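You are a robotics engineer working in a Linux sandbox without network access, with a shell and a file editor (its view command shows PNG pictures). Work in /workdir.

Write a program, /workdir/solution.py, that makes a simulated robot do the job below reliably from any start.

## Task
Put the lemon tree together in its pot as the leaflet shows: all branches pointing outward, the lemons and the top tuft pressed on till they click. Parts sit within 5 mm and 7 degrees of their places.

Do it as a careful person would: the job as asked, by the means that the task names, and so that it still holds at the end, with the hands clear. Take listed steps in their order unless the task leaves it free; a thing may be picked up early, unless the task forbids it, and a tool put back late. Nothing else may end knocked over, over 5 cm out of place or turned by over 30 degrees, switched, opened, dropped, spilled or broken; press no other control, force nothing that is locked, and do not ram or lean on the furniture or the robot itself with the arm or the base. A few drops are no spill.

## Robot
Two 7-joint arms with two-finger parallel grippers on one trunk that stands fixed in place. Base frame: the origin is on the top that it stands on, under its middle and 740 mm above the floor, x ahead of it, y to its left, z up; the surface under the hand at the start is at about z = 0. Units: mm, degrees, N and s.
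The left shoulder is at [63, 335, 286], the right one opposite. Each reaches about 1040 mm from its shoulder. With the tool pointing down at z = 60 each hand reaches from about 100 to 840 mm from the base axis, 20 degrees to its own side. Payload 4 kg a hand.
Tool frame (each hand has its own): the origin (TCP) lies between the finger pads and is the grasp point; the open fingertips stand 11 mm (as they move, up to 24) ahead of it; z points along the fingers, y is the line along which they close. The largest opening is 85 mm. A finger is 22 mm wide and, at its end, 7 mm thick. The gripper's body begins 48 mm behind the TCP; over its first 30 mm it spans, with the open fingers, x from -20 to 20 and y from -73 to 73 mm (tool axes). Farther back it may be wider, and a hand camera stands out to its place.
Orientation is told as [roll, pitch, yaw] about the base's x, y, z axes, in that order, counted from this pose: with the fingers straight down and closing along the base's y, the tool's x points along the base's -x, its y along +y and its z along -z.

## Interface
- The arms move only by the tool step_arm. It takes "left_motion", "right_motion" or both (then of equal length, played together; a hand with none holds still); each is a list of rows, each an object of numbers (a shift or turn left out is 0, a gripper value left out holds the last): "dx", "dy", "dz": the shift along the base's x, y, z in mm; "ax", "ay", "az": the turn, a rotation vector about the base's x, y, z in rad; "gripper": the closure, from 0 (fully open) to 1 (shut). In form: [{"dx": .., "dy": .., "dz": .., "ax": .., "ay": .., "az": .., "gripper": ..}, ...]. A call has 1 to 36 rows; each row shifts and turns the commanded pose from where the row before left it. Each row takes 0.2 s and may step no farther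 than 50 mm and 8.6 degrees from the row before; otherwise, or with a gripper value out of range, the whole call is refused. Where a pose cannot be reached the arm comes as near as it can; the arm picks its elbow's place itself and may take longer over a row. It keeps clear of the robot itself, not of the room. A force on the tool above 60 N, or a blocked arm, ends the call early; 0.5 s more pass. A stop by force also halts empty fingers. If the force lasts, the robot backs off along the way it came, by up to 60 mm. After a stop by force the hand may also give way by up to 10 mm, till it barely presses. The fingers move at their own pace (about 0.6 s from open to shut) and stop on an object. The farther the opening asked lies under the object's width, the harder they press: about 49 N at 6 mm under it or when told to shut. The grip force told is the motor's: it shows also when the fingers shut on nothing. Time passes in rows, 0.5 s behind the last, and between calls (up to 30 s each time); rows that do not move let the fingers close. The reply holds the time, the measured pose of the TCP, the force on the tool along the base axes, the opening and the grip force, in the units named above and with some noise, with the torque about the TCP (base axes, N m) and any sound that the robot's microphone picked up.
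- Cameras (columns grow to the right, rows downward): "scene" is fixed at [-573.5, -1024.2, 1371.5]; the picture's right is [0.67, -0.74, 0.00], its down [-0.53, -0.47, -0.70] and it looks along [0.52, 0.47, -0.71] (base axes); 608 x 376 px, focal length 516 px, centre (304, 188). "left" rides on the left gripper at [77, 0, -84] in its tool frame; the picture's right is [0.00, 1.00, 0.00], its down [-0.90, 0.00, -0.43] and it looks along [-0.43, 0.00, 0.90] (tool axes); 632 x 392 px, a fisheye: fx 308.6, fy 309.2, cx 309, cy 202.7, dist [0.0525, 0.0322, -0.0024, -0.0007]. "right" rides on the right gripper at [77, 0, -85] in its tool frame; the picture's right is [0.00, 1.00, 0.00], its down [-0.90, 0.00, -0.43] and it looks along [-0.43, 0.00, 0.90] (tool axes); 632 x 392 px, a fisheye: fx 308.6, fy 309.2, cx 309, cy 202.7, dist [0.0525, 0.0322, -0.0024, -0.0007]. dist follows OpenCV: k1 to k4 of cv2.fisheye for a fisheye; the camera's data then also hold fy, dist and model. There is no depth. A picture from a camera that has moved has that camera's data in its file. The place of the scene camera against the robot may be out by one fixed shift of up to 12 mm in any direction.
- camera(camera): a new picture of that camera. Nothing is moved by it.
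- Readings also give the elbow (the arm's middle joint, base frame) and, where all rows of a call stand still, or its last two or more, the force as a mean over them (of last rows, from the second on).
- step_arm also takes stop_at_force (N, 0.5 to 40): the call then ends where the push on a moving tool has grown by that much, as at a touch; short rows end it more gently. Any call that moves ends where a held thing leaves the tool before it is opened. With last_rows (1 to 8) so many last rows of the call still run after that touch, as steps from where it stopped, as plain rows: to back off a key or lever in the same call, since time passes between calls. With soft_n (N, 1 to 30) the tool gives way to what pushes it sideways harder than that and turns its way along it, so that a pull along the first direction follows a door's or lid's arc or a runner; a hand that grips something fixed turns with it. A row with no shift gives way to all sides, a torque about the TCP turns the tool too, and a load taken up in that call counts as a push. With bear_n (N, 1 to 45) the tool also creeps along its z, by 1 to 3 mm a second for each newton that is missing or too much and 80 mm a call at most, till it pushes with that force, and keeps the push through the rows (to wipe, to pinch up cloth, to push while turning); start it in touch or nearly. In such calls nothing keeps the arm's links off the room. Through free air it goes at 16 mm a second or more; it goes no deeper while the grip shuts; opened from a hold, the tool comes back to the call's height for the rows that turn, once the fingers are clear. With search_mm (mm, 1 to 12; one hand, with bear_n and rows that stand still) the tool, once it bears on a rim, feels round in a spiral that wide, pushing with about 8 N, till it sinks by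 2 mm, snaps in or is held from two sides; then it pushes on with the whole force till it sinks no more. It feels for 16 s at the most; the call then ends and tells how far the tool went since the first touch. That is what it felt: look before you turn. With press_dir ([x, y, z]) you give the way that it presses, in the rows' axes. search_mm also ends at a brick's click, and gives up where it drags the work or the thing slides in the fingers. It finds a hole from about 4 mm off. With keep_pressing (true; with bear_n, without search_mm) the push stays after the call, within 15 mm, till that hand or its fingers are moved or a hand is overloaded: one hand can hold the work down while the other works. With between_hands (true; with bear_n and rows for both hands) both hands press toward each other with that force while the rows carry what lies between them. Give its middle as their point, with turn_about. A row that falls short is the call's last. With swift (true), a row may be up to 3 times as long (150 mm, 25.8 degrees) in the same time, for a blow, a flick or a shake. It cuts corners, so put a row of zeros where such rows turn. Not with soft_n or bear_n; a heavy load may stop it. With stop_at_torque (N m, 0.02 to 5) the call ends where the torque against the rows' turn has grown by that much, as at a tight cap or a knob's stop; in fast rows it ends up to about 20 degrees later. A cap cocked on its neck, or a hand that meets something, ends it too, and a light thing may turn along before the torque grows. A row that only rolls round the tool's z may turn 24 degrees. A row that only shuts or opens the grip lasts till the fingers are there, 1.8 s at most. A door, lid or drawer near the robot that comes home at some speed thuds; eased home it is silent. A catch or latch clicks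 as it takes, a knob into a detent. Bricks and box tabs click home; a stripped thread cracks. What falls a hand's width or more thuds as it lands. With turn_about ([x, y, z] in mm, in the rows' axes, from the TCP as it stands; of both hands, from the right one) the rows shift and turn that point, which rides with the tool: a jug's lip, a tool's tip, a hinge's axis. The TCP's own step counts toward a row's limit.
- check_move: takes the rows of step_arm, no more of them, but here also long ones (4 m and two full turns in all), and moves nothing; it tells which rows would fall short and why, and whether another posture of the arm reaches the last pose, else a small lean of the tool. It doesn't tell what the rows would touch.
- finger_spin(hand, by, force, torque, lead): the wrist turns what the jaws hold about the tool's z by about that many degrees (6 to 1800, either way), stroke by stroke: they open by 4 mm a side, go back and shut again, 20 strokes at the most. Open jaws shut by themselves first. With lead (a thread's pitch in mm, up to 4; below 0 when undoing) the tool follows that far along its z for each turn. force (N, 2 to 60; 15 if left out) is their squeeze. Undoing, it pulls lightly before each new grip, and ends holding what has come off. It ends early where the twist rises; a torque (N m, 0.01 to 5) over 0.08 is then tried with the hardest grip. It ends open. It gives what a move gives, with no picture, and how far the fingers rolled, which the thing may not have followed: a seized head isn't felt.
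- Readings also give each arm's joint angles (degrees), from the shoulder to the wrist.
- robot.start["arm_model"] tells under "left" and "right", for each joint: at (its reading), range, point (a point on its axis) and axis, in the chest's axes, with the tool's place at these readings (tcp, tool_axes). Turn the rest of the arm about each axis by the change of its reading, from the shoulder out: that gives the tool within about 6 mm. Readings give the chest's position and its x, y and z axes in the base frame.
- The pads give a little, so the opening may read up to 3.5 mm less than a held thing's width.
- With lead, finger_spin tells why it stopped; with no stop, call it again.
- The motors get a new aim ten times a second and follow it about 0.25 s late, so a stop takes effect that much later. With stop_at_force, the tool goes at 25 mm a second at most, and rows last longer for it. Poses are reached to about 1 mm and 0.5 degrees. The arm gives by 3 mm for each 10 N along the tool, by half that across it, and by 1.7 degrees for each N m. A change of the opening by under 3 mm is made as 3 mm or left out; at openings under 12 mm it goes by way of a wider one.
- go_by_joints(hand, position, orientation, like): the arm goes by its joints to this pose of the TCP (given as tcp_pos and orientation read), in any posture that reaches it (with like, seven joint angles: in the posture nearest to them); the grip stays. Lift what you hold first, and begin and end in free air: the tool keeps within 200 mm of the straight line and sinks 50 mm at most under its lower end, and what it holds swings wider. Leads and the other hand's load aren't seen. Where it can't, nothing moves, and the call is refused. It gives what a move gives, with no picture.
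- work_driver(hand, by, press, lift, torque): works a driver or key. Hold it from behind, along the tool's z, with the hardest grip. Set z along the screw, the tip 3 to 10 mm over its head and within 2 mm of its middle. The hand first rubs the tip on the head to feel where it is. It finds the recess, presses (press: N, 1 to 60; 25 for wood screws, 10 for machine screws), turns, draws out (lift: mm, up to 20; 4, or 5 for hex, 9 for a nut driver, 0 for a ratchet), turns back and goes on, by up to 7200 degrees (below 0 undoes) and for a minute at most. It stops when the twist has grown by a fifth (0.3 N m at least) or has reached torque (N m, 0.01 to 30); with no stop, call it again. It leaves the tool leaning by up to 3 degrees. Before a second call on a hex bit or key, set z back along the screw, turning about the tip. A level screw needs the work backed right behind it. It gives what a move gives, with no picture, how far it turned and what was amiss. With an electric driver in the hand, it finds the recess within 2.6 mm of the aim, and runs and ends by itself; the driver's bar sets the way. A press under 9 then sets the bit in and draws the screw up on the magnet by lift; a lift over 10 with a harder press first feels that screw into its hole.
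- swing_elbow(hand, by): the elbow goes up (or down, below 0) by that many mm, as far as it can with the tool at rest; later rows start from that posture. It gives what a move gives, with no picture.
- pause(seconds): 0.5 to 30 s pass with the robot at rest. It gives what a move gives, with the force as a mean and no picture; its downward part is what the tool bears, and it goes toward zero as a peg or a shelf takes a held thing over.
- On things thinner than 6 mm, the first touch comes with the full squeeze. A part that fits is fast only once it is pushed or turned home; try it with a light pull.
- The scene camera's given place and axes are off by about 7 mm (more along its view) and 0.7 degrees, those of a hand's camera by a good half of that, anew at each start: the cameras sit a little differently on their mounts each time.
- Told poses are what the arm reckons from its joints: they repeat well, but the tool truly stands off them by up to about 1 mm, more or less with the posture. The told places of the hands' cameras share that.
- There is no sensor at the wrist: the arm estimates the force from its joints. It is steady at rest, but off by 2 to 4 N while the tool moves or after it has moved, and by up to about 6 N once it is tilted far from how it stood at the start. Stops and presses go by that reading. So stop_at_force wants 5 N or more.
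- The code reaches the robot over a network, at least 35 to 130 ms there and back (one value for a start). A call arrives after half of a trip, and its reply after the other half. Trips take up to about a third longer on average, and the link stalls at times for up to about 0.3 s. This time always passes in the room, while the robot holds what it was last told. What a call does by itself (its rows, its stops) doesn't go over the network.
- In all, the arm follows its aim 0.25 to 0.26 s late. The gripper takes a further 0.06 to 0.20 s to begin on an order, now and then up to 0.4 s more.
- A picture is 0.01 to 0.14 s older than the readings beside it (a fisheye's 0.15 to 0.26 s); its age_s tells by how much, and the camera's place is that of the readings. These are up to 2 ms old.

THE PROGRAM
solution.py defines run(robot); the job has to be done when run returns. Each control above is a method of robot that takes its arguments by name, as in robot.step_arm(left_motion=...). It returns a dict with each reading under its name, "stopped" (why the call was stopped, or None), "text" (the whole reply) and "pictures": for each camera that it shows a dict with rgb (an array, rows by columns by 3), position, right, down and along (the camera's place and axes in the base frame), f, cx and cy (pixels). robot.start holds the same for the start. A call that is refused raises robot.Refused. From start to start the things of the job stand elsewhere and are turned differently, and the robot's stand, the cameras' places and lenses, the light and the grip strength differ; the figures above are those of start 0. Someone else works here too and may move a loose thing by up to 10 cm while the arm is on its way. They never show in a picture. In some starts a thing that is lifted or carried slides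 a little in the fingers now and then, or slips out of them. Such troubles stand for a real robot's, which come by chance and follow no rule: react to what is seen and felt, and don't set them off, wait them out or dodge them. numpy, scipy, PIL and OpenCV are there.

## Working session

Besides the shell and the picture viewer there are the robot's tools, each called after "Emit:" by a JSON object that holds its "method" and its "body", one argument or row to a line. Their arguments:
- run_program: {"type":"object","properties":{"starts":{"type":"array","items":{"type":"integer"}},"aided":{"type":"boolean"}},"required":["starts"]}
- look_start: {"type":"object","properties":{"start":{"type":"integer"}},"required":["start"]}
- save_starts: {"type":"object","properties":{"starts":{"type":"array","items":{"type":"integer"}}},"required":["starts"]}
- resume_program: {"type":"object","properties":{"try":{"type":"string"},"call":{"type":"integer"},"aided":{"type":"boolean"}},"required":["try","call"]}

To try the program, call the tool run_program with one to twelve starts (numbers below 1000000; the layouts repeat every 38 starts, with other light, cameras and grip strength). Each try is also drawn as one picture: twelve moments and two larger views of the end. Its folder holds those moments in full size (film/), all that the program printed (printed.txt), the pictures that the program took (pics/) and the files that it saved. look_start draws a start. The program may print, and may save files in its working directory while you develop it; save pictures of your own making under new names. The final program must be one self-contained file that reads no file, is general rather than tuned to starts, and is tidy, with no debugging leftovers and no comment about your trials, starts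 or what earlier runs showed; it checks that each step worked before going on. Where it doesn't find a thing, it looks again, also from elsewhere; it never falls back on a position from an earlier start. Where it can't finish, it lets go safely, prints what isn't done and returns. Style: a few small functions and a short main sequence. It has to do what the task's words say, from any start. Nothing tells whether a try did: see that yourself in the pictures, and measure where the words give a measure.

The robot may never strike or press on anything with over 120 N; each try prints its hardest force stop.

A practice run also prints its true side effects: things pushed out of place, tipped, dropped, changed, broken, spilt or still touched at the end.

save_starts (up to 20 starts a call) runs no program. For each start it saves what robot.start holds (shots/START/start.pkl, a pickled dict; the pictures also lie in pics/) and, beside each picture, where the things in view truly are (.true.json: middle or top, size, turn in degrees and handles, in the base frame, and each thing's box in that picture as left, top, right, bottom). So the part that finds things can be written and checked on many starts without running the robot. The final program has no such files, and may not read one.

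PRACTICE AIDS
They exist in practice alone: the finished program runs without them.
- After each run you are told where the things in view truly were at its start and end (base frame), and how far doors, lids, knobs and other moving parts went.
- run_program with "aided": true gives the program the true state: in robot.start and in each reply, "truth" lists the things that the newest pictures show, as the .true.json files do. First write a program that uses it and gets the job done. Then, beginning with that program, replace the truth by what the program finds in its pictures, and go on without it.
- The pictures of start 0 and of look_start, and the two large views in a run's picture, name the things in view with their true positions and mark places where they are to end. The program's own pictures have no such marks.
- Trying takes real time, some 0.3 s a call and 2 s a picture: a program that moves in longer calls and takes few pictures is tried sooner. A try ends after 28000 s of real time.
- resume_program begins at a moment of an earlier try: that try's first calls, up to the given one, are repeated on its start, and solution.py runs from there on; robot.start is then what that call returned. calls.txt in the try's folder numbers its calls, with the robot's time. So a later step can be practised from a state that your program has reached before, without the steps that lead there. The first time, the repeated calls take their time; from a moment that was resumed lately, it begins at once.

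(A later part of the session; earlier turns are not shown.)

```bash
cd /workdir && cat src/s65_plan.py
```

```text
from s60_look import *


# ---------------------------------------------------------------- grasps and seats

# Where a part may be held: middle, axis, width and cost.
HOLDS = {"thick trunk": [((0, 0, 66.5), Z, 47.5, 0), ((0, 0, 26), Z, 21, 0.5)],
         "thin trunk": [((0, 0, 54.7), Z, 41.6, 0), ((0, 0, 80), Z, 12.2, 1), ((0, 0, 14), Z, 15.3, 1)],
         "branch": [((x, 0, 34), X, 11.2, abs(x - 24) / 20) for x in (16, 24, 34, 44)],
         "sprig": [((14, 0, 41.1), (0.88, 0, 0.47), 9.5, 0.6), ((21, 0, 44.2), (0.93, 0, 0.37), 9.5, 0),
                   ((29, 0, 47.1), (0.95, 0, 0.32), 9.5, 0.3)],
         "lemon": [((0, 0, 29), Z, 44.6, 0)],
         "tuft": [((0, 0, 16), Z, 15.8, 0)]}
# The square pegs serve as holds while a part passes from hand to hand.
PEGS = {"thick trunk": ((0, 0, -18), Z, 14, 0), "thin trunk": ((0, 0, -9), Z, 10, 0),
        "branch": ((0, 0, 11), Z, 7.8, 0), "sprig": ((0, 0, 11), Z, 7.8, 0)}
UPRIGHT = {"branch": turn(Y, 8), "sprig": turn(Y, 20)}
OPENING = 16
HOVER = 11
ANY_TURN = turn(Z, np.arange(0, 360, 30))
# What takes a part, the part's frames there, and how deep it goes in.
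SEATS = {"thick trunk": ("pot", quarter_turns(POT_SOCKET), 33.5),
         "branch": ("thick trunk", BRANCH_SOCKETS @ shift(-20 * Z), 20),
         "lemon": ("branch", LEMON_SEAT @ ANY_TURN, 12.8),
         "thin trunk": ("thick trunk", quarter_turns(THIN_SOCKET @ shift(2.3 * Z)), 19.7),
         "tuft": ("thin trunk", TUFT_SEAT @ ANY_TURN, 14),
         "sprig": ("thin trunk", SPRIG_SOCKETS @ shift(-20 * Z), 20)}
Goal = collections.namedtuple("Goal", "owner frame cost")
Grasps = collections.namedtuple("Grasps", "frames widths costs by_peg")


def finger_room(surface, tools, width):
    """For each tool pose, the least gap between the hand at this opening and a surface."""
    balls = carry(tools, hand_balls(width))
    return (surface.query(balls[..., :3], distance_upper_bound=25)[0] - balls[..., 3]).min(-1)


@functools.cache
def grasps(kind):
    """Tool poses in a part's frame that hold it and touch it nowhere else."""
    surface, rows = cKDTree(SHAPES[kind].points), []
    for hold in filter(None, [*HOLDS[kind], PEGS.get(kind)]):
        middle, axis, width, cost = hold
        by_peg = hold is PEGS.get(kind)
        fine = kind == "sprig" and not by_peg
        roll, pitch = (v.ravel() for v in np.meshgrid(np.arange(0, 360, 15), np.arange(0, 360, 7.5 if fine else 15)))
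        around = frame_from(axis, Y, middle) @ turn(Z, roll) @ turn(Y, pitch)
        # A peg or a curved stem that is gripped askew rolls flat between the pads.
        skew = abs(wrap(roll, 90)) / 15 * (by_peg or kind in UPRIGHT)
        edgewise = (abs(wrap(roll, 180)) > 45) * (kind in UPRIGHT and not by_peg)
        for bite, shallow in ((15, 0), (8, 1), (4.5, 3))[:2 + (width < 16)]:
            frames = around @ shift((bite - finger_tip(width)) * Z)
            good = skew < (1.5 if kind in UPRIGHT else 0.5)
            for opening, back, need in ((3, 0, -0.5), (OPENING, 0, 3), (OPENING, 14, 3), (OPENING, 28, 3)):
                good[good] = finger_room(surface, frames[good] @ shift(-back * Z), width + opening) > need
            costs = (cost + shallow + 2 * skew + 1.5 * edgewise)[good]
            rows.append((frames[good], np.full(len(costs), width), costs, np.full(len(costs), by_peg)))
    return Grasps(*map(np.concatenate, zip(*rows)))


def seats(cell, kind):
    """The free places for a part on the tree."""
    host, frames, _ = SEATS[kind]
    taken = [thing.frame[:3, 3] for thing in cell.seated(kind)]
    return [Goal(owner, frame, 0) for owner in cell.all(host) if owner.seat or host == "pot" for frame in frames
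            if all(np.linalg.norm((owner.frame @ frame)[:3, 3] - place) > 12 for place in taken)]


def spots(cell, part):
    """Free places on the table for a part: upright, as it lay before or, at worst, as it is held."""
    low, high = table_of(cell.things)
    places = np.stack(np.meshgrid(np.arange(180, 541, 20), np.arange(-480, 481, 20), 0.0), -1).reshape(-1, 3)
    taken = [apply(thing.frame, thing.shape.points) for thing in cell.things if not thing.hand]
    taken += [apply(cell.all("pot")[0].frame, ring(150)),
              *(apply(shift(arm.shoulder), ring(80)) for arm in cell.arms.values())]
    room = cKDTree(np.concatenate(taken)[:, :2]).query(places[:, :2])[0]
    room = np.minimum(room, np.minimum(places - low, high - places)[:, 1] - 30)
    order, goals = np.argsort(-room), []
    tilts = [(part.lay if part.hand else part.frame, 3)] + ([(UPRIGHT[part.kind], 0)] if part.kind in UPRIGHT else [])
    tilts += [(turn(Y, lean) @ pose(DOWN) @ part.frame, 12) for lean in (0, -35, 35) if part.hand]
    for tilt, cost in tilts:
        points, drop = apply(tilt, part.shape.points), 0
        if part.hand:
            fingers = carry(tilt @ inv(part.frame), hand_balls(cell.width(part.hand) + OPENING))
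            drop = max(0, points[:, 2].min() - (fingers[:, 2] - fingers[:, 3]).min() + 1)
        grounded = shift(-np.r_[points[:, :2].mean(0), points[:, 2].min() - drop]) @ tilt
        goals += [Goal(None, frame, cost + drop + frame[0, 2] + 200 / max(room[i], 20))
                  for i in order[np.sort(thin_out(places[order], 150))[:3]]
                  for frame in shift(places[i]) @ ANY_TURN @ grounded]
    return goals


def goal_pose(goal):
    return goal.owner.frame @ goal.frame if goal.owner else goal.frame


def stand_off(kind, tool, back, rise):
    """A tool pose behind and above a grasp; only a long, straight way leads past the leaves of the tuft."""
    return tool @ shift(-90 * Z) if kind == "tuft" else shift(rise * Z) @ tool @ shift(-back * Z)


def pick_path(kind, tool):
    """The tool's poses for a pick: waiting, backed off, gripping, lifted."""
    return np.stack([stand_off(kind, tool, 30, 30), tool @ shift(-30 * Z), tool, shift(55 * Z) @ tool], -3)


def pass_path(kind, tool):
    """The tool's poses as it takes a part from the other hand or leaves it there: waiting, backed off, gripping."""
    return np.stack([stand_off(kind, tool, 65, 0), tool @ shift(-30 * Z), tool], -3)


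def place_path(kind, goal, grasp):
    """The tool's poses for a placing: waiting, hovering, letting go, backed off, away."""
    frame = goal_pose(goal)
    if goal.owner:
        hover = frame @ shift((SEATS[kind][2] + HOVER) * Z)
        waiting = hover @ shift((28, 0, 12) if kind == "sprig" else (0, 0, 30))
    else:
        hover, waiting = shift(20 * Z) @ frame, shift(55 * Z) @ frame
    tool = frame @ grasp
    return np.stack([waiting @ grasp, hover @ grasp, tool, tool @ shift(-30 * Z), stand_off(kind, tool, 55, 15)], -3)


# ---------------------------------------------------------------- planning a part's way to its seat

PASS_COST = 6
Pick = collections.namedtuple("Pick", "cost part hand grasp width postures")
Place = collections.namedtuple("Place", "cost goal postures")
Drag = collections.namedtuple("Drag", "cost hand width path postures")
Take = collections.namedtuple("Take", "cost grasp width")


def cheapest(plans):
    return min(filter(None, plans), key=lambda plan: plan.cost, default=None)


def path_gap(space, path, width):
    """The least gap around the opened hand along a path."""
    halves = pose(path[1:, :3, :3], (path[1:, :3, 3] + path[:-1, :3, 3]) / 2)
    return space.gap(carry(np.r_[path, halves], hand_balls(width + OPENING)), 10).min()


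def crowding(gaps, need):
    return np.where(gaps > need, 12 / np.maximum(gaps, 1) - 1.2, np.inf)


def rough_costs(cell, hand, tools):
    """What the best posture for each tool pose costs, with a dislike of a hand that lies flat and of what was tried."""
    batches = np.array_split(tools, len(tools) // 1000 + 1)
    costs = np.concatenate([posture_costs(cell.arms[hand], batch)[1].min(1) for batch in batches])
    for tool in (tool for by, tool in cell.tried if by == hand):
        costs += 3 * (abs(tools - tool)[:, :3] < (0.4, 0.4, 0.4, 15)).all((1, 2))
    return costs + 4 * (tools[:, 2, 2] + 1) ** 2


class Placing:
    """Ways for a hand that holds a part to put it at one of these goals."""

    def __init__(self, cell, part, goals, need):
        self.cell, self.kind, self.goals, self.need = cell, part.kind, goals, need
        self.space, self.targets = cell.space("left", [part], alone=True), np.array([goal_pose(goal) for goal in goals])

    def costs(self, hand, frames):
        tools = (self.targets @ frames[:, None]).reshape(-1, 4, 4)
        return rough_costs(self.cell, hand, tools).reshape(len(frames), -1) + [goal.cost for goal in self.goals]

    def guess(self, hand, rows):
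        """What the first few of these grasps will cost at least."""
        known, costs = grasps(self.kind), np.full(len(rows), np.inf)
        first = np.flatnonzero(~known.by_peg[rows] | (self.goals[0].owner is None))[:max(60, 6000 // len(self.goals))]
        if len(first):
            costs[first] = self.costs(hand, known.frames[rows[first]]).min(1)
        return costs

    def plan(self, hand, grasp, width, tries=12):
        # A sprig that is squeezed edgewise has its peg bent askew.
        if self.kind == "sprig" and self.goals[0].owner and abs(grasp[1, 1]) < 0.9:
            return None
        rough, best = self.costs(hand, grasp[None])[0], None
        for i in lowest(rough, tries):
            if best and best.cost <= rough[i]:
                break
            path = place_path(self.kind, self.goals[i], grasp)
            cost = rough[i] + crowding(path_gap(self.space, path, width), self.need)
            if cost < (best.cost if best else np.inf):
                found = clear_posture(self.cell.arms[hand], self.space, path, self.cell.joints(hand))
                best = Place(cost, self.goals[i], found[0]) if found else best
        return best


class Passing:
    """Ways for a hand to give a part to the other, which then places it or gives it back in a better grasp."""

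    def __init__(self, placing):
        self.kind, self.known, self.takes = placing.kind, grasps(placing.kind), {}
        frames, widths, costs, by_peg = self.known
        rows = np.argsort(costs + 4 * (frames[:, 2, 2] + 1) ** 2)
        for hand in HANDS:
            bounds = costs[rows] + placing.guess(hand, rows)
            plans = ((i, placing.plan(hand, frames[i], widths[i])) for i in rows[lowest(bounds, 90)])
            takes = (Take(costs[i] + plan.cost, frames[i], widths[i]) for i, plan in plans if plan)
            self.takes[hand] = sorted(takes, key=lambda take: take.cost)[:40]
        spare = np.flatnonzero(by_peg & (costs == 0))[::2]
        onward = {hand: [(i, self.plan(hand, frames[i], widths[i])) for i in spare] for hand in HANDS}
        for hand in HANDS:
            self.takes[hand] += [Take(plan.cost, frames[i], widths[i]) for i, plan in onward[hand] if plan]

    def guess(self, hand, rows):
        return PASS_COST + 1.5 * ~self.known.by_peg[rows]

    def options(self, hand, grasp, width, tried=()):
        """Yields the grasps by which the other hand can take the part from this one, the best first."""
        giver, options = carry(grasp @ shift(np.outer([0, -20], Z)), bulky_hand(width)).reshape(-1, 4), []
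        for take in self.takes[other(hand)]:
            room = ball_gap(carry(take.grasp, bulky_hand(take.width)), giver)
            if room > 3:
                again = 3 * sum(sum(apart(take.grasp, earlier)) < 25 for earlier in tried)
                options.append(take._replace(cost=PASS_COST + take.cost + again + crowding(min(room, 10), 3)))
        surface = cKDTree(apply(grasp @ squeeze(self.kind) @ inv(grasp), SHAPES[self.kind].points), balanced_tree=False)
        for take in sorted(options, key=lambda take: take.cost):
            if finger_room(surface, take.grasp @ shift(np.outer([0, -14, -28], Z)), take.width + OPENING).min() > 2.5:
                yield take

    def plan(self, hand, grasp, width):
        return next(self.options(hand, grasp, width), None)


@functools.cache
def bulky_hand(width):
    """The opened hand, with room to spare around its body."""
    balls = hand_balls(width + OPENING)
    return balls + np.outer(balls[:, 2] < -60, (0, 0, 0, 7))


def best_pick(cell, part, onward, need):
    """The best way for either hand to pick a part up so that it can then go on in this way; or None."""
    frames, widths, costs, _ = grasps(part.kind)
    space, tools, choices, best = cell.space("left", [part], alone=True), part.frame @ frames, [], None
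    costs = np.where(tools[:, 2, 2] < 0.1, costs, np.inf)
    for width in np.unique(widths[np.isfinite(costs)]):
        rows = np.isfinite(costs) & (widths == width)
        costs[rows] += crowding(space.gap(carry(tools[rows], hand_balls(width + OPENING)), 10), need)
    usable = np.flatnonzero(np.isfinite(costs))
    for hand in HANDS if len(usable) else ():
        picking = costs[usable] + rough_costs(cell, hand, tools[usable])
        order = lowest(picking)
        picking, rows = picking[order], usable[order]
        choices += [(a + b, a, i, hand) for a, b, i in zip(picking, onward.guess(hand, rows), rows)]
    for bound, cost, i, hand in sorted(choices)[:200]:
        if bound + 0.3 >= (best.cost if best else np.inf):
            break
        path = pick_path(part.kind, tools[i])
        roomy = path_gap(space, path, widths[i]) > need
        found = roomy and clear_posture(cell.arms[hand], space, path, cell.joints(hand))
        plan = found and onward.plan(hand, frames[i], widths[i])
        if plan:
            best = cheapest([best, Pick(cost + plan.cost, part, hand, frames[i], widths[i], found[0])])
    return best


def pick_for_seat(cell, parts, need):
    """The best pick of one of these parts that leads to a seat, at once or by way of the other hand."""
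    goals = seats(cell, parts[0].kind)
    best = cheapest(best_pick(cell, part, Placing(cell, part, goals, need), need) for part in parts)
    if best and best.cost < PASS_COST + 3:
        return best
    passing = Passing(Placing(cell, parts[0], goals, need))
    return cheapest([best, *(best_pick(cell, part, passing, need) for part in parts)])


def pick_for_spot(cell, parts, need):
    """The best pick of one of these parts that leads to a free spot on the table."""
    return cheapest(best_pick(cell, part, Placing(cell, part, spots(cell, part), need), need) for part in parts)


def pinches(part, space, rng, count=40000):
    """Yields tool poses and openings at which the fingers get round some bit of a part, and not askew."""
    points, along = apply(part.frame, part.shape.points), rng.normal(size=(count, 3)) - Z
    across = np.cross(along, Z) * rng.normal(size=(count, 1)) + 0.15 * rng.normal(size=(count, 3))
    for near in frame_from(along, across, np.maximum(rng.choice(points, count), (-1e4, -1e4, 12)))[along[:, 2] < 0]:
        x, y, z = apply(inv(near), points).T
        inner, outer = (y[(abs(x) < 8 + more) & (z < 2 + more) & (z > -28)] for more in (0, 5))
        if len(inner) > 12 and 5 < np.ptp(outer) < min(85 - OPENING, np.ptp(inner) + 3):
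            width = np.ptp(outer)
            tool = near @ shift([0, outer.min() + width / 2, 6 - finger_tip(width)])
            roomy = space.gap(carry(tool, hand_balls(width + OPENING)), 5) > 1
            if roomy and path_gap(space, pass_path(part.kind, tool), width) > 1:
                yield tool, width


def plan_drag(cell, part):
    """The best of some ways to pinch a part anywhere and draw it toward open ground; or None."""
    around, everything = (cell.space("left", without, alone=True) for without in ([part], []))
    low, high = table_of(cell.things)
    strokes, drags = [], []
    for way, rise in itertools.product(ring(1), (6, 36)):
        moves, end = shift(np.outer([20, 45, 70, 100], way) + rise * Z), part.middle() * (1, 1, 0) + 100 * way + 100 * Z
        on_table = (end > low + 50).all() and (end < high - 30).all()
        if on_table and around.gap(carry(moves @ part.frame, part.shape.balls)).min() > 0.5:
            strokes.append((rise / 20 - around.gap(np.r_[end, 0][None], 100) / 10, moves))
    for tool, width in itertools.islice(pinches(part, everything, cell.rng), 40):
        for cost, moves in sorted(strokes, key=lambda stroke: stroke[0]):
            path = np.r_[pass_path(part.kind, tool), moves @ tool, pass_path(part.kind, moves[-1] @ tool)[:1]]
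            if path_gap(around, path[2:], width) > 1:
                found = {h: clear_posture(cell.arms[h], everything, path, cell.joints(h)) for h in HANDS}
                drags += [Drag(cost + found[h][1], h, width, path, found[h][0]) for h in HANDS if found[h]]
                break
    return cheapest(drags)


def arms_gap(cell, postures):
    """The least gap between either arm's links and the whole other arm, over their postures."""
    links = {hand: link_balls(cell.arms[hand], postures[hand])[0] for hand in HANDS}
    return min(ball_gap(links[other(hand)], cell.body(hand, postures[hand]).reshape(-1, 4)).min() for hand in HANDS)


def meeting(cell, hand, takes):
    """Where the hands meet for one of these takes: the giver's postures and the taker's pick."""
    part, taker, count = cell.held(hand), other(hand), 2000
    space = cell.space(hand, alone=True)
    for take in takes:
        turns = Rotation.random(count, cell.rng).as_matrix()
        frames = pose(turns, cell.rng.uniform((200, -300, 180), (520, 300, 450), (count, 3)))
        tools = {hand: frames @ inv(part.frame), taker: frames @ take.grasp}
        costs = sum(posture_costs(cell.arms[h], tools[h], cell.joints(h))[1].min(1) for h in HANDS)
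        costs += frames[:, 2, 3] / 150
        for i in lowest(costs, 80):
            paths = {hand: pass_path(part.kind, tools[hand][i])[::-1], taker: pass_path(part.kind, tools[taker][i])}
            if min(space.gap(carry(paths[h], cell.load(h))).min() for h in HANDS) < 39:
                continue
            found = {h: clear_posture(cell.arms[h], space, paths[h], cell.joints(h)) for h in HANDS}
            if all(found.values()) and arms_gap(cell, {h: found[h][0] for h in HANDS}) > 30:
                return found[hand][0], Pick(take.cost, part, taker, take.grasp, take.width, found[taker][0])
    raise Setback(f"no place to pass the {part.kind} on")
```

```bash
cd /workdir && cat src/s70_act.py src/s85_room.py src/s90_main.py
```

```text
from s65_plan import *


# ---------------------------------------------------------------- picking up, passing on, putting down

LEMON_ROLLS = shift(28.5 * Z) @ np.r_[turn(X, [0, 90, 180, 270]), turn(Y, [90, 270])] @ shift(-28.5 * Z)


def marks(cell, thing):
    return apply(thing.placed(cell.tools()), scattered(thing.shape.points, 8))


def both_views(cell):
    return [take(cell, hand) for hand in HANDS]


def watch(cell, hand, points, shots):
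    """These pictures and, if the other hand can get there, one of the points from a new side."""
    with contextlib.suppress(NoWay):
        return shots + [look(cell, [other(hand)], points, 165, across_from(shots, points.mean(0), 30))]
    return shots


def measure(cell, part, shots):
    """Fits a loose part to these pictures, of which the last has to show it there."""
    fit(shots, {part: loose_play(part)}, cell.things)
    need = 0.5 if part.kind == "lemon" else 0.66
    if agreement(shots[-1:], part, cell.things)[0] < need or crosses(part, cell.things):
        part.lost = True
        raise Setback(f"the {part.kind} is not where it was")


def inspect(cell, part):
    """Measures a loose part from several sides; a trunk's turn shows only at its sockets; a lemon's ends look alike."""
    trunk, rolled = "trunk" in part.kind, part.kind == "lemon" and not part.pinned
    shots = [look(cell, HANDS, marks(cell, part), 175, near_to(part.frame[:3, 2] + Z, 20))] if trunk else []
    shots = look_around(cell, marks(cell, part), 175, 4 if rolled else 2 - len(shots), shots)
    for _ in range(2 if rolled else 0):
        best_fit(shots, part, cell.things, part.frame @ LEMON_ROLLS, play(5, 20), 8)
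    measure(cell, part, shots)
    if trunk:
        best_fit(shots, part, cell.things, part.frame @ turn(Z, np.arange(-45, 45, 15)), play(1, 6), 3)
    return shots


def held_play(part):
    """How far a held part may be off; a lemon's outline tells little of its tilt, so that is hardly changed."""
    return play(1.5, 0.25 if part.kind == "lemon" else 4)


def slides(cell, part, shots):
    """Of the poses to which a held part may have swung or slid between the pads, the few that best match in colour."""
    angles, x, z = map(np.ravel, np.meshgrid(np.arange(-100, 101, 5), np.arange(-12, 13, 4), np.arange(-12, 17, 4)))
    frames = shift(np.c_[x, 0 * x, z + 14]) @ turn(Y, angles) @ shift(-14 * Z) @ part.frame
    rows, scores = thin_out(part.shape.points, 5), 0
    rows = rows[part.shape.colours[rows] < DARK]
    for shot in shots[-3:]:
        pixels, dist = shot.project(apply(shot.tools[part.hand] @ squeeze(part.kind) @ frames, part.shape.points[rows]))
        seen = visible(shot, pixels, dist, depth_map(shot, set(cell.things) - {part}), 3)
        scores += ((shot.cell_maps[(part.shape.colours[rows], *cells_of(shot, pixels))] - 0.5) * seen).sum(1)
    best = np.r_[np.argmax(np.where(angles, -np.inf, scores)), np.argsort(-scores)[:300]]
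    return distinct(part.kind, frames[best], part.shape.points.mean(0), 6, 0.2)[:9]


def find_in_hand(cell, part, shots, slid=True):
    """Fits a held part, which may have rolled flat between the pads or slid along them; tells how well it agrees."""
    frames = [part.frame]
    if part.kind in UPRIGHT:
        axes = np.r_[part.frame[:3, :3].T, -part.frame[:3, :3].T]
        frames.append(nudged(part.frame, np.r_[0, 0, 0, np.cross(axes[np.argmax(axes[:, 1])], Y)], 10 * Z))
    if slid:
        frames += list(slides(cell, part, shots))
    best_fit(shots, part, cell.things, frames, held_play(part), 6, 0.12 if part.kind == "lemon" else 0.04)
    return agreement(shots, part, cell.things)[0]


def check_hold(cell, hand, shots):
    """Finds how a part lies in the hand that has just taken it; in doubt, the other hand looks at it from the side."""
    part = cell.held(hand)
    expected = part.frame
    if find_in_hand(cell, part, shots, slid=False) < 0.72 or apart(expected, part.frame)[1] > 5:
        find_in_hand(cell, part, watch(cell, hand, marks(cell, part), shots))


def see_held(cell, part, shots):
    """Finds the held part in these pictures, or one more; it has to be about where the next move was planned for."""
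    planned = part.frame
    if find_in_hand(cell, part, shots) < 0.55:
        shots = watch(cell, part.hand, marks(cell, part), shots)
        if find_in_hand(cell, part, shots) < 0.5:
            raise Setback(f"the {part.kind} does not show between the fingers")
    if sum(apart(planned, part.frame)) > 20:
        raise Setback(f"the {part.kind} has slid in the fingers")
    return shots


def withdraw(cell, hand, part, width, rise=15):
    """Opens the hand a little and draws it back from the part that it had between its fingers."""
    cell.grip(hand, width + OPENING)
    tool = cell.tool(hand)
    cell.glide(hand, tool @ shift(-30 * Z), 5, stop_at_force=10)
    cell.glide(hand, stand_off(part.kind, tool, 55, rise), 10)


def close_on(cell, pick):
    """Brings the open hand from where it waits on to the part and shuts it."""
    part, hand = pick.part, pick.hand
    gripping = part.placed(cell.tools()) @ pick.grasp
    if not cell.settle(hand, gripping @ shift(-30 * Z), 5, stop_at_force=10):
        cell.settle(hand, gripping, 5, stop_at_force=10)
    there = apart(cell.tool(hand), gripping)[0] < 3
    if there:
        cell.grip(hand, 0)
    if not (there and -4.5 < cell.width(hand) - pick.width < 2.5):
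        withdraw(cell, hand, part, pick.width, 0 if part.hand else 15)
        raise Setback(f"the fingers did not get round the {part.kind}")
    part.frame, part.hand = inv(cell.tool(hand)) @ part.placed(cell.tools()), hand


def pick_up(cell, pick, shots):
    part, hand = pick.part, pick.hand
    planned = part.frame @ pick.grasp
    cell.tried.append((hand, planned))
    cell.grip(hand, pick.width + OPENING)
    cell.travel(hand, pick.postures)
    measure(cell, part, shots + [take(cell, hand)])
    if sum(apart(planned, part.frame @ pick.grasp)) > 8:
        raise Setback(f"the {part.kind} has shifted")
    part.lay, part.tries = part.frame, 0
    close_on(cell, pick)
    gripping = cell.tool(hand)
    if cell.glide(hand, shift(55 * Z) @ gripping, 5, stop_at_force=25):
        cell.glide(hand, gripping, 5, stop_at_force=8)
        cell.let_go(hand)
        withdraw(cell, hand, part, pick.width)
        raise Setback(f"the {part.kind} did not come up")
    part.pinned = False
    check_hold(cell, hand, [take(cell, hand)])


def drag_out(cell, part):
    """Draws a part that cannot be picked up toward open ground; it then has to be found anew."""
    drag = plan_drag(cell, part)
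    if not drag:
        raise Setback(f"no way to get at a {part.kind}")
    _, hand, width, path, postures = drag
    cell.grip(hand, width + OPENING)
    cell.travel(hand, postures)
    part.lost = True
    if not cell.settle(hand, path[2], 5, stop_at_force=8):
        cell.grip(hand, width - 6)
        if not cell.glide(hand, path[3], 5, stop_at_force=12):
            cell.glide(hand, path[-2], 5, stop_at_force=12)
    withdraw(cell, hand, part, width, 0)


def pass_on(cell, hand, takes):
    """Gives the held part to the other hand."""
    postures, pick = meeting(cell, hand, takes)
    part, width = pick.part, cell.width(hand)
    cell.travel(hand, postures)
    cell.grip(pick.hand, pick.width + OPENING)
    cell.follow(pick.hand, pick.postures[0])
    if len(see_held(cell, part, both_views(cell))) > 2:
        cell.follow(pick.hand, pick.postures[0])
    part.takes.append(pick.grasp)
    if ball_gap(carry(part.frame @ pick.grasp, hand_balls(pick.width + OPENING)), hand_balls(width)) < 1.5:
        raise Setback(f"the hands have no room on the {part.kind}")
    close_on(cell, pick)
    withdraw(cell, hand, part, width, 0)
    check_hold(cell, pick.hand, both_views(cell))


def ease_off(cell, hand, rest):
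    """Takes off what the hand still pushes down with."""
    cell.glide(hand, shift(np.clip((cell.force(hand) - rest)[2] / 2.2, 0, 6) * Z) @ cell.tool(hand))


def put_down(cell, hand):
    """Lays the held part on a free spot of the table."""
    part, width = cell.held(hand), cell.width(hand)
    place = Placing(cell, part, spots(cell, part), 0.3).plan(hand, inv(part.frame), width, 200)
    if not place:
        raise Setback(f"no place to put the {part.kind} down")
    lying = goal_pose(place.goal) @ inv(part.frame)
    cell.tried.append((hand, lying))
    cell.travel(hand, place.postures)
    rest = cell.force(hand)
    cell.glide(hand, shift(-6 * Z) @ lying, 4, stop_at_force=8)
    ease_off(cell, hand, rest)
    cell.let_go(hand)
    withdraw(cell, hand, part, width)
from s80_search import *


# ---------------------------------------------------------------- room for the tree

CROWN_ROOM = 5


@functools.cache
def crown():
    """Balls around the branches and the sprigs, in their seats and on their way there; in the pot's frame."""
    balls = np.concatenate([
        carry(place_path(kind, Goal(Thing(SEATS[kind][0], host), seat, 0), np.eye(4))[:3], SHAPES[kind].balls)
        for kind, host in (("branch", POT_SOCKET), ("sprig", POT_SOCKET @ THIN_SOCKET)) for seat in SEATS[kind][1]], 1)
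    return balls[np.hypot(balls[..., 0], balls[..., 1]) > 85]


def crown_room(cell, frame):
    """The gap between the robot's posts and a tree that grows from a pot at this pose."""
    return ball_gap(carry(frame, crown()), cell.posts)


def pot_moves(cell, tree):
    """Yields poses to which the pot can slide so that the tree has room; those near where it stood come first."""
    pot, space = tree[0], cell.space("left", tree, alone=True)
    steps = np.concatenate([ring(radius, 16) for radius in (25, 43, 70, 100)])
    frames = (shift(steps)[:, None] @ pot.frame @ turn(Z, np.arange(-24, 25, 8))).reshape(-1, 4, 4)
    room, far = np.array([crown_room(cell, frame) for frame in frames]), apart(pot.lay, frames)[0]
    costs = (far + apart(pot.frame, frames)[1]) / 10 + 50 * (far > 46) - np.minimum(room, 50)
    balls = np.concatenate([carry(inv(pot.frame) @ thing.frame, thing.shape.balls) for thing in tree])
    for frame in frames[lowest(np.where(room > CROWN_ROOM + 5, costs, np.inf))]:
        if space.gap(carry(frame, balls[balls[:, 2] > 10])) > 5:
            yield frame


def slide_pot(cell):
    """Takes hold of the trunk and slides the pot by it, away from the robot."""
    tree, trunk = tuple(tree_at(cell, cell.all("pot")[0].frame)), cell.seated("thick trunk")[0]
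    for frame in itertools.islice(pot_moves(cell, tree), 8):
        move = frame @ inv(tree[0].frame)
        pick = best_pick(cell, trunk, Placing(cell, trunk, [Goal(None, move @ trunk.frame, 0)], 2.5), 2.5)
        if pick:
            break
    else:
        raise Setback("the tree has no room beside the robot")
    cell.tried.append((pick.hand, trunk.frame @ pick.grasp))
    cell.grip(pick.hand, pick.width + OPENING)
    cell.travel(pick.hand, pick.postures)
    follow_tree(cell, [take(cell, pick.hand)])
    close_on(cell, pick)
    tree[0].lost = True
    stop = cell.glide(pick.hand, shift(1.5 * Z) @ move @ cell.tool(pick.hand), 3, stop_at_force=20)
    cell.let_go(pick.hand)
    move_tree(cell, frame)
    withdraw(cell, pick.hand, trunk, pick.width)
    shots = look_around(cell, marks(cell, trunk), 175, 2)
    fit(shots, {tree: play((3, 3, 0), (0, 0, 2))}, cell.things, 8)
    tree[0].lost = bool(stop) or agreement(shots, trunk, cell.things)[0] < 0.5
from s85_room import *


# ---------------------------------------------------------------- the job

PATIENCE = 30
VAIN_SEARCHES = 5


def shut_in(cell):
    """The loose parts that the hands could hardly get at once the branches and the lemons are on."""
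    known, pot = cell.things, cell.all("pot")[0]
    near = [part for part in cell.loose(*KIT) if not part.pinned and np.linalg.norm(part.middle() - pot.middle()) < 270]

    def costs():
        return [pick.cost if pick else np.inf for pick in (pick_for_spot(cell, [part], 2.5) for part in near)]

    before, cell.things = costs(), list(known)
    for kind in ["branch"] * 4 + ["lemon"] * 4:
        part = Thing(kind, None)
        part.seat = seats(cell, kind)[0]
        part.frame = goal_pose(part.seat)
        cell.things.append(part)
    after, cell.things = costs(), known
    return [part for part, now, later in zip(near, before, after) if later >= now + 3]


def fetch(cell, kind):
    """Picks up a part of this kind or, where that has to come first, one that is to be moved aside."""
    parts = cell.loose(kind)
    neighbours = [thing for thing in cell.loose(*KIT) if thing.kind != kind and not thing.pinned
                  and any(np.linalg.norm(thing.middle() - part.middle()) < 130 for part in parts)]
    stuck = shut_in(cell) if kind == "branch" and not cell.seated(kind) else []
    ways = (pick_for_spot, stuck), (pick_for_seat, parts), (pick_for_spot, parts), (pick_for_spot, neighbours)
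    for planner, candidates in ways:
        for need in (2.5, 0.3) if candidates else ():
            pick = planner(cell, candidates, need)
            if pick:
                shots = inspect(cell, pick.part)
                pick = planner(cell, [pick.part], need) or planner(cell, [pick.part], 0.3)
            if pick:
                return pick_up(cell, pick, shots)
    drag_out(cell, parts[cell.rng.integers(len(parts))])


def carry_on(cell, hand, kind):
    """Takes the held part a step further: into its seat, into the other hand or, failing that, back on the table."""
    part = cell.held(hand)
    grasp, width = inv(part.frame), cell.width(hand)
    part.tries += 1
    if part.kind == kind and part.tries <= 6:
        placing = Placing(cell, part, seats(cell, kind), 0.3)
        place = placing.plan(hand, grasp, width)
        direct = place and place.cost < PASS_COST + 3
        takes = [] if direct else list(itertools.islice(Passing(placing).options(hand, grasp, width, part.takes), 6))
        if takes and not (place and place.cost < takes[0].cost):
            return pass_on(cell, hand, takes)
        if place:
            return mount(cell, hand, place)
    put_down(cell, hand)


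def add_part(cell, kind):
    """Works, through any setbacks, till one more part of this kind is on the tree."""
    before, setbacks, searches = len(cell.seated(kind)), 0, 0
    for _ in range(PATIENCE):
        lost, holding = [thing for thing in cell.things if thing.lost], list(filter(cell.held, HANDS))
        try:
            if lost:
                search_for(cell, lost[0])
            elif holding:
                carry_on(cell, holding[0], kind)
            elif setbacks >= 3 or not cell.loose(kind):
                setbacks = 0
                search_table(cell)
                searches = 0 if cell.loose(kind) else searches + 1
            elif cell.seated("thick trunk") and crown_room(cell, cell.all("pot")[0].frame) < CROWN_ROOM:
                slide_pot(cell)
            else:
                fetch(cell, kind)
        except TROUBLES as trouble:
            print(f"Trying again: {trouble}.")
            setbacks += 1
        if len(cell.seated(kind)) > before:
            return
        if searches == VAIN_SEARCHES:
            raise Setback(f"a {kind} is nowhere to be seen")
    raise Setback(f"a {kind} could not be put on")


def check_tree(cell):
    """Looks at the finished tree from three sides, and puts back a sprig that has come out."""
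    points = np.array([part.middle() for part in cell.seated(*KIT)])
    shots = look_around(cell, points, 300, 3)
    follow_tree(cell, shots)
    for part in cell.seated(*KIT):
        fit(shots, {part: play(2, 2)}, cell.things, 4)
        if gone(cell, shots, part):
            part.seat, part.lost = None, True
    if all(part.kind == "sprig" for part in cell.things if part.lost):
        for _ in range(KIT["sprig"] - len(cell.seated("sprig"))):
            add_part(cell, "sprig")


def begin(cell):
    for _ in range(3):
        try:
            return get_to_know(cell)
        except TROUBLES as trouble:
            print(f"Looking again: {trouble}.")
    raise Setback("the pot and the racks were not found")


def finish(cell):
    """Lays down what a hand still holds, takes both hands clear and tells what is not done."""
    for hand in 3 * list(HANDS):
        with contextlib.suppress(*TROUBLES):
            if cell.held(hand):
                put_down(cell, hand)
    for hand in HANDS:
        with contextlib.suppress(*TROUBLES):
            cell.park(hand)
    missing = {kind: count - len(cell.seated(kind)) for kind, count in KIT.items()}
    undone = [f"{count} x {kind} not on" for kind, count in missing.items() if count]
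    undone += [f"a {part.kind} did not click" for part in cell.seated(*PRESS_STEPS) if not part.clicked]
    print("Not done: " + ", ".join(undone) + "." if undone else "The tree is put together.")


def run(robot):
    cell = Cell(robot)
    try:
        begin(cell)
        if unseen_kinds(cell):
            search_table(cell)
        for kind, count in KIT.items():
            for _ in range(count):
                add_part(cell, kind)
        check_tree(cell)
    except TROUBLES as trouble:
        print(f"Stopping: {trouble}.")
    finish(cell)
```

```bash
cd /workdir && cat t86.py; ls -la tmp/dead.pkl; cat ks.py | head -120
```

```text
"""collects the states in which parking or routing fails"""
import ks, sys, pickle, numpy as np, copy
M=ks.M; ks.VERBOSE=2
nums=[int(a) for a in sys.argv[1:]]; tag='_'.join(sys.argv[1:]); n=[0]
def dump(cell,what,**k):
    T=cell.things; rows=[(t.kind,t.frame,t.hand,bool(t.seat)) for t in T]
    with open('tmp/dead.pkl','ab') as f: pickle.dump(dict(tag=tag,what=what,rows=rows,reading={a:b for a,b in cell.reading.items() if a not in('pictures','truth')},corner=cell.corner,run=nums[:2],**k),f)
park=M.Cell.park; follow=M.Cell.follow
def p(cell,hand,later=()):
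    try: return park(cell,hand,later)
    except M.NoWay: dump(cell,'park',hand=hand,later=np.array(later)); raise
def f(cell,hand,goal):
    try: return follow(cell,hand,goal)
    except M.NoWay: dump(cell,'follow',hand=hand,goal=goal,caller=sys._getframe(2).f_code.co_name); raise
M.Cell.park=p; M.Cell.follow=f
ks.job(ks.setup(nums[0],nums[1],np.array(nums[2:5]),1))
-rw-r--r-- 1 agent agent 271968 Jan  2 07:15 tmp/dead.pkl
"""ks.py RUN START [X Y YAW] [seed=N]: planning-only run (perfect sight, no physics) from a logged first state"""
import sys, re, glob, types, time, pickle, numpy as np
from dv import unpickle_all, rundir, unpack
np.set_printoptions(precision=0, suppress=True, linewidth=170)
def build():
    src = '\n\n'.join(re.sub(r'^from s\d\d_\w+ import \*\n', '', open(f).read(), flags=re.M) for f in sorted(glob.glob('/workdir/src/s*.py')))
    m = types.ModuleType('sol'); exec(compile(src, 'sol', 'exec'), m.__dict__); return m
M = build(); G = M.__dict__
class Refused(Exception): pass
class Fake:
    Refused = Refused
    def __init__(s, first, now):
        s.start, s.r, s.width, s.n = first, dict(now, stopped=None, heard=None), {}, 0
        s.arms = {h: M.Arm(first['arm_model'][h], first['chest position']) for h in M.HANDS}
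    def set(s, h, q):
        T = s.arms[h].chain(q)[2]; s.r = dict(s.r); s.n += 1
        s.r[h + '_joint angles'] = np.degrees(q).tolist(); s.r[h + '_tcp_pos'] = T[:3, 3].tolist()
        s.r[h + '_orientation'] = M.Rotation.from_matrix(T[:3, :3] @ M.DOWN).as_euler('xyz', degrees=True).tolist()
    def go_by_joints(s, hand, position, orientation, like):
        dq = np.abs(np.array(like) - s.r[hand + '_joint angles']).max()
        s.set(hand, np.radians(like)); s.r['t'] += .6 + dq / 18.5; return s.r
    def pause(s, seconds): s.r = dict(s.r); s.r['t'] += seconds + .5; return s.r
    def step_arm(s, **k):
        h = 'left' if 'left_motion' in k else 'right'; q = np.radians(s.r[h + '_joint angles']); T = s.arms[h].chain(q)[2]
        for row in k[h + '_motion']:
            v = np.array([row.get(x, 0) for x in ('dx', 'dy', 'dz', 'ax', 'ay', 'az')])
            T = M.pose(M.spin(v[3:]) @ T[:3, :3], T[:3, 3] + v[:3]); q, miss = s.arms[h].polish(q, T, 4)
            if miss > 1 or s.arms[h].margin(q) < 0: say('  UNREACHED', h, round(float(miss), 1), round(float(s.arms[h].margin(q))))
            if 'gripper' in row: s.r = dict(s.r, **{h + '_grip_width': 85 * (1 - row['gripper']) or s.width[h]})
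        s.set(h, q); s.r['t'] += .5 + .2 * len(k[h + '_motion']); return s.r
LOG = []
def say(*a):
    LOG.append(' '.join(map(str, a)))
    if VERBOSE: print(f"[t={R.r['t']:.0f} c={time.process_time():.0f}]", *a, flush=True)
def hook(name, before=None, after=None):
    f = G[name]
    def g(*a, **k):
        if before: before(*a, **k)
        r = f(*a, **k)
        if after: after(r, *a, **k)
        return r
    G[name] = g
def lower(cell, hand, goal): cell.glide(hand, M.goal_pose(goal) @ M.inv(cell.held(hand).foot()), 5)
G.update(print=say, take=lambda cell, hand: types.SimpleNamespace(hand=hand, camera=cell.tool(hand) @ M.CAMERA), fit=lambda *a, **k: None, best_fit=lambda *a, **k: None,
         agreement=lambda *a: (1, 1000), find_in_hand=lambda *a, **k: 1, lower=lower, press_home=lambda cell, hand, *a: setattr(cell.held(hand), 'clicked', True),
         search_table=lambda cell: say('-- search table'), search_for=lambda cell, t: (say('-- search', t.kind), setattr(t, 'lost', False)))
tilt = lambda T: round(np.degrees(np.arccos(np.clip(-T[2, 2], -1, 1))))
def bearing(cell, goal): T = M.goal_pose(goal); d = (T @ M.shift((50, 0, 0)) if goal.owner.kind != 'branch' else T)[:2, 3] - cell.all('pot')[0].frame[:2, 3]; return round(np.degrees(np.arctan2(d[1], d[0])))
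hook('close_on', lambda cell, p: R.width.update({p.hand: p.width}))
hook('pass_on', lambda cell, hand, takes: VERBOSE > 1 and say('-- pass', hand))
hook('put_down', lambda cell, hand: say('-- put down', cell.held(hand).kind))
hook('drag_out', lambda cell, part: say('-- drag', part.kind))
hook('mount', lambda cell, hand, p: VERBOSE > 1 and say('-- mount', cell.held(hand).kind, hand, f'cost {p.cost:.1f} tilt {tilt(M.goal_pose(p.goal) @ M.inv(cell.held(hand).frame))} at {bearing(cell, p.goal)}'))
hook('watch', None, lambda r, cell, hand, points, shots: len(r) == len(shots) and say('NO OBSERVER', cell.held(hand).kind))
hook('slide_pot', None, lambda r, cell: say('slid', *np.round(M.apart(cell.all('pot')[0].lay, cell.all('pot')[0].frame)), 'to', cell.all('pot')[0].frame[:2, 3], 'room', M.crown_room(cell, cell.all('pot')[0].frame).round()))
def setup(run, start, at=None, seed=1):
    global R
    with open(rundir(run, start) + '/log.pkl', 'rb') as f: first = pickle.load(f)[2]
    S = unpickle_all(rundir(run, start) + '/states.pkl')[0]
    R = Fake(first, first); cell = M.Cell(R); cell.rng = np.random.default_rng(seed)
    cell.things = [M.Thing(r['kind'], r['frame'], r['pinned']) for r in S['rows']]; cell.corner = S['corner']
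    pot = cell.all('pot')[0]
    if at is not None:
        old, pot.frame = pot.frame, M.shift((*at[:2], 0)) @ M.turn(M.Z, at[2]); pot.lay = pot.frame
        for t in cell.things:
            near = np.linalg.norm(M.apply(t.frame, t.shape.points)[:, :2] - at[:2], axis=1).min() < 78
            if near and t is not pot:
                assert t.kind in M.KIT and not t.pinned, 'overlap with ' + t.kind
                t.frame = M.shift((old[:3, 3] - t.middle()) * (1, 1, 0)) @ t.frame; t.lay = t.frame; old = M.shift((0, -120, 0)) @ old
    return cell
def job(cell):
    try:
        for kind, count in M.KIT.items():
            for _ in range(count - len(cell.seated(kind))): M.add_part(cell, kind)
    except M.TROUBLES as e: say('Stopping', repr(e))
    M.finish(cell)
VERBOSE = 2
if __name__ == '__main__':
    nums = [int(a) for a in sys.argv[1:] if '=' not in a]; opt = dict(a.split('=') for a in sys.argv[1:] if '=' in a)
    VERBOSE = int(opt.get('v', 2))
    job(setup(nums[0], nums[1], np.array(nums[2:]) if nums[2:] else None, int(opt.get('seed', 1))))
    if not VERBOSE:
        import itertools
        print(sys.argv[1:], f"t={R.r['t']:.0f} c={time.process_time():.0f}", ' | '.join(k.replace('Trying again: ', '') + (f' x{n}' if n > 1 else '') for k, n in ((k, len(list(g))) for k, g in itertools.groupby(LOG))))
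```

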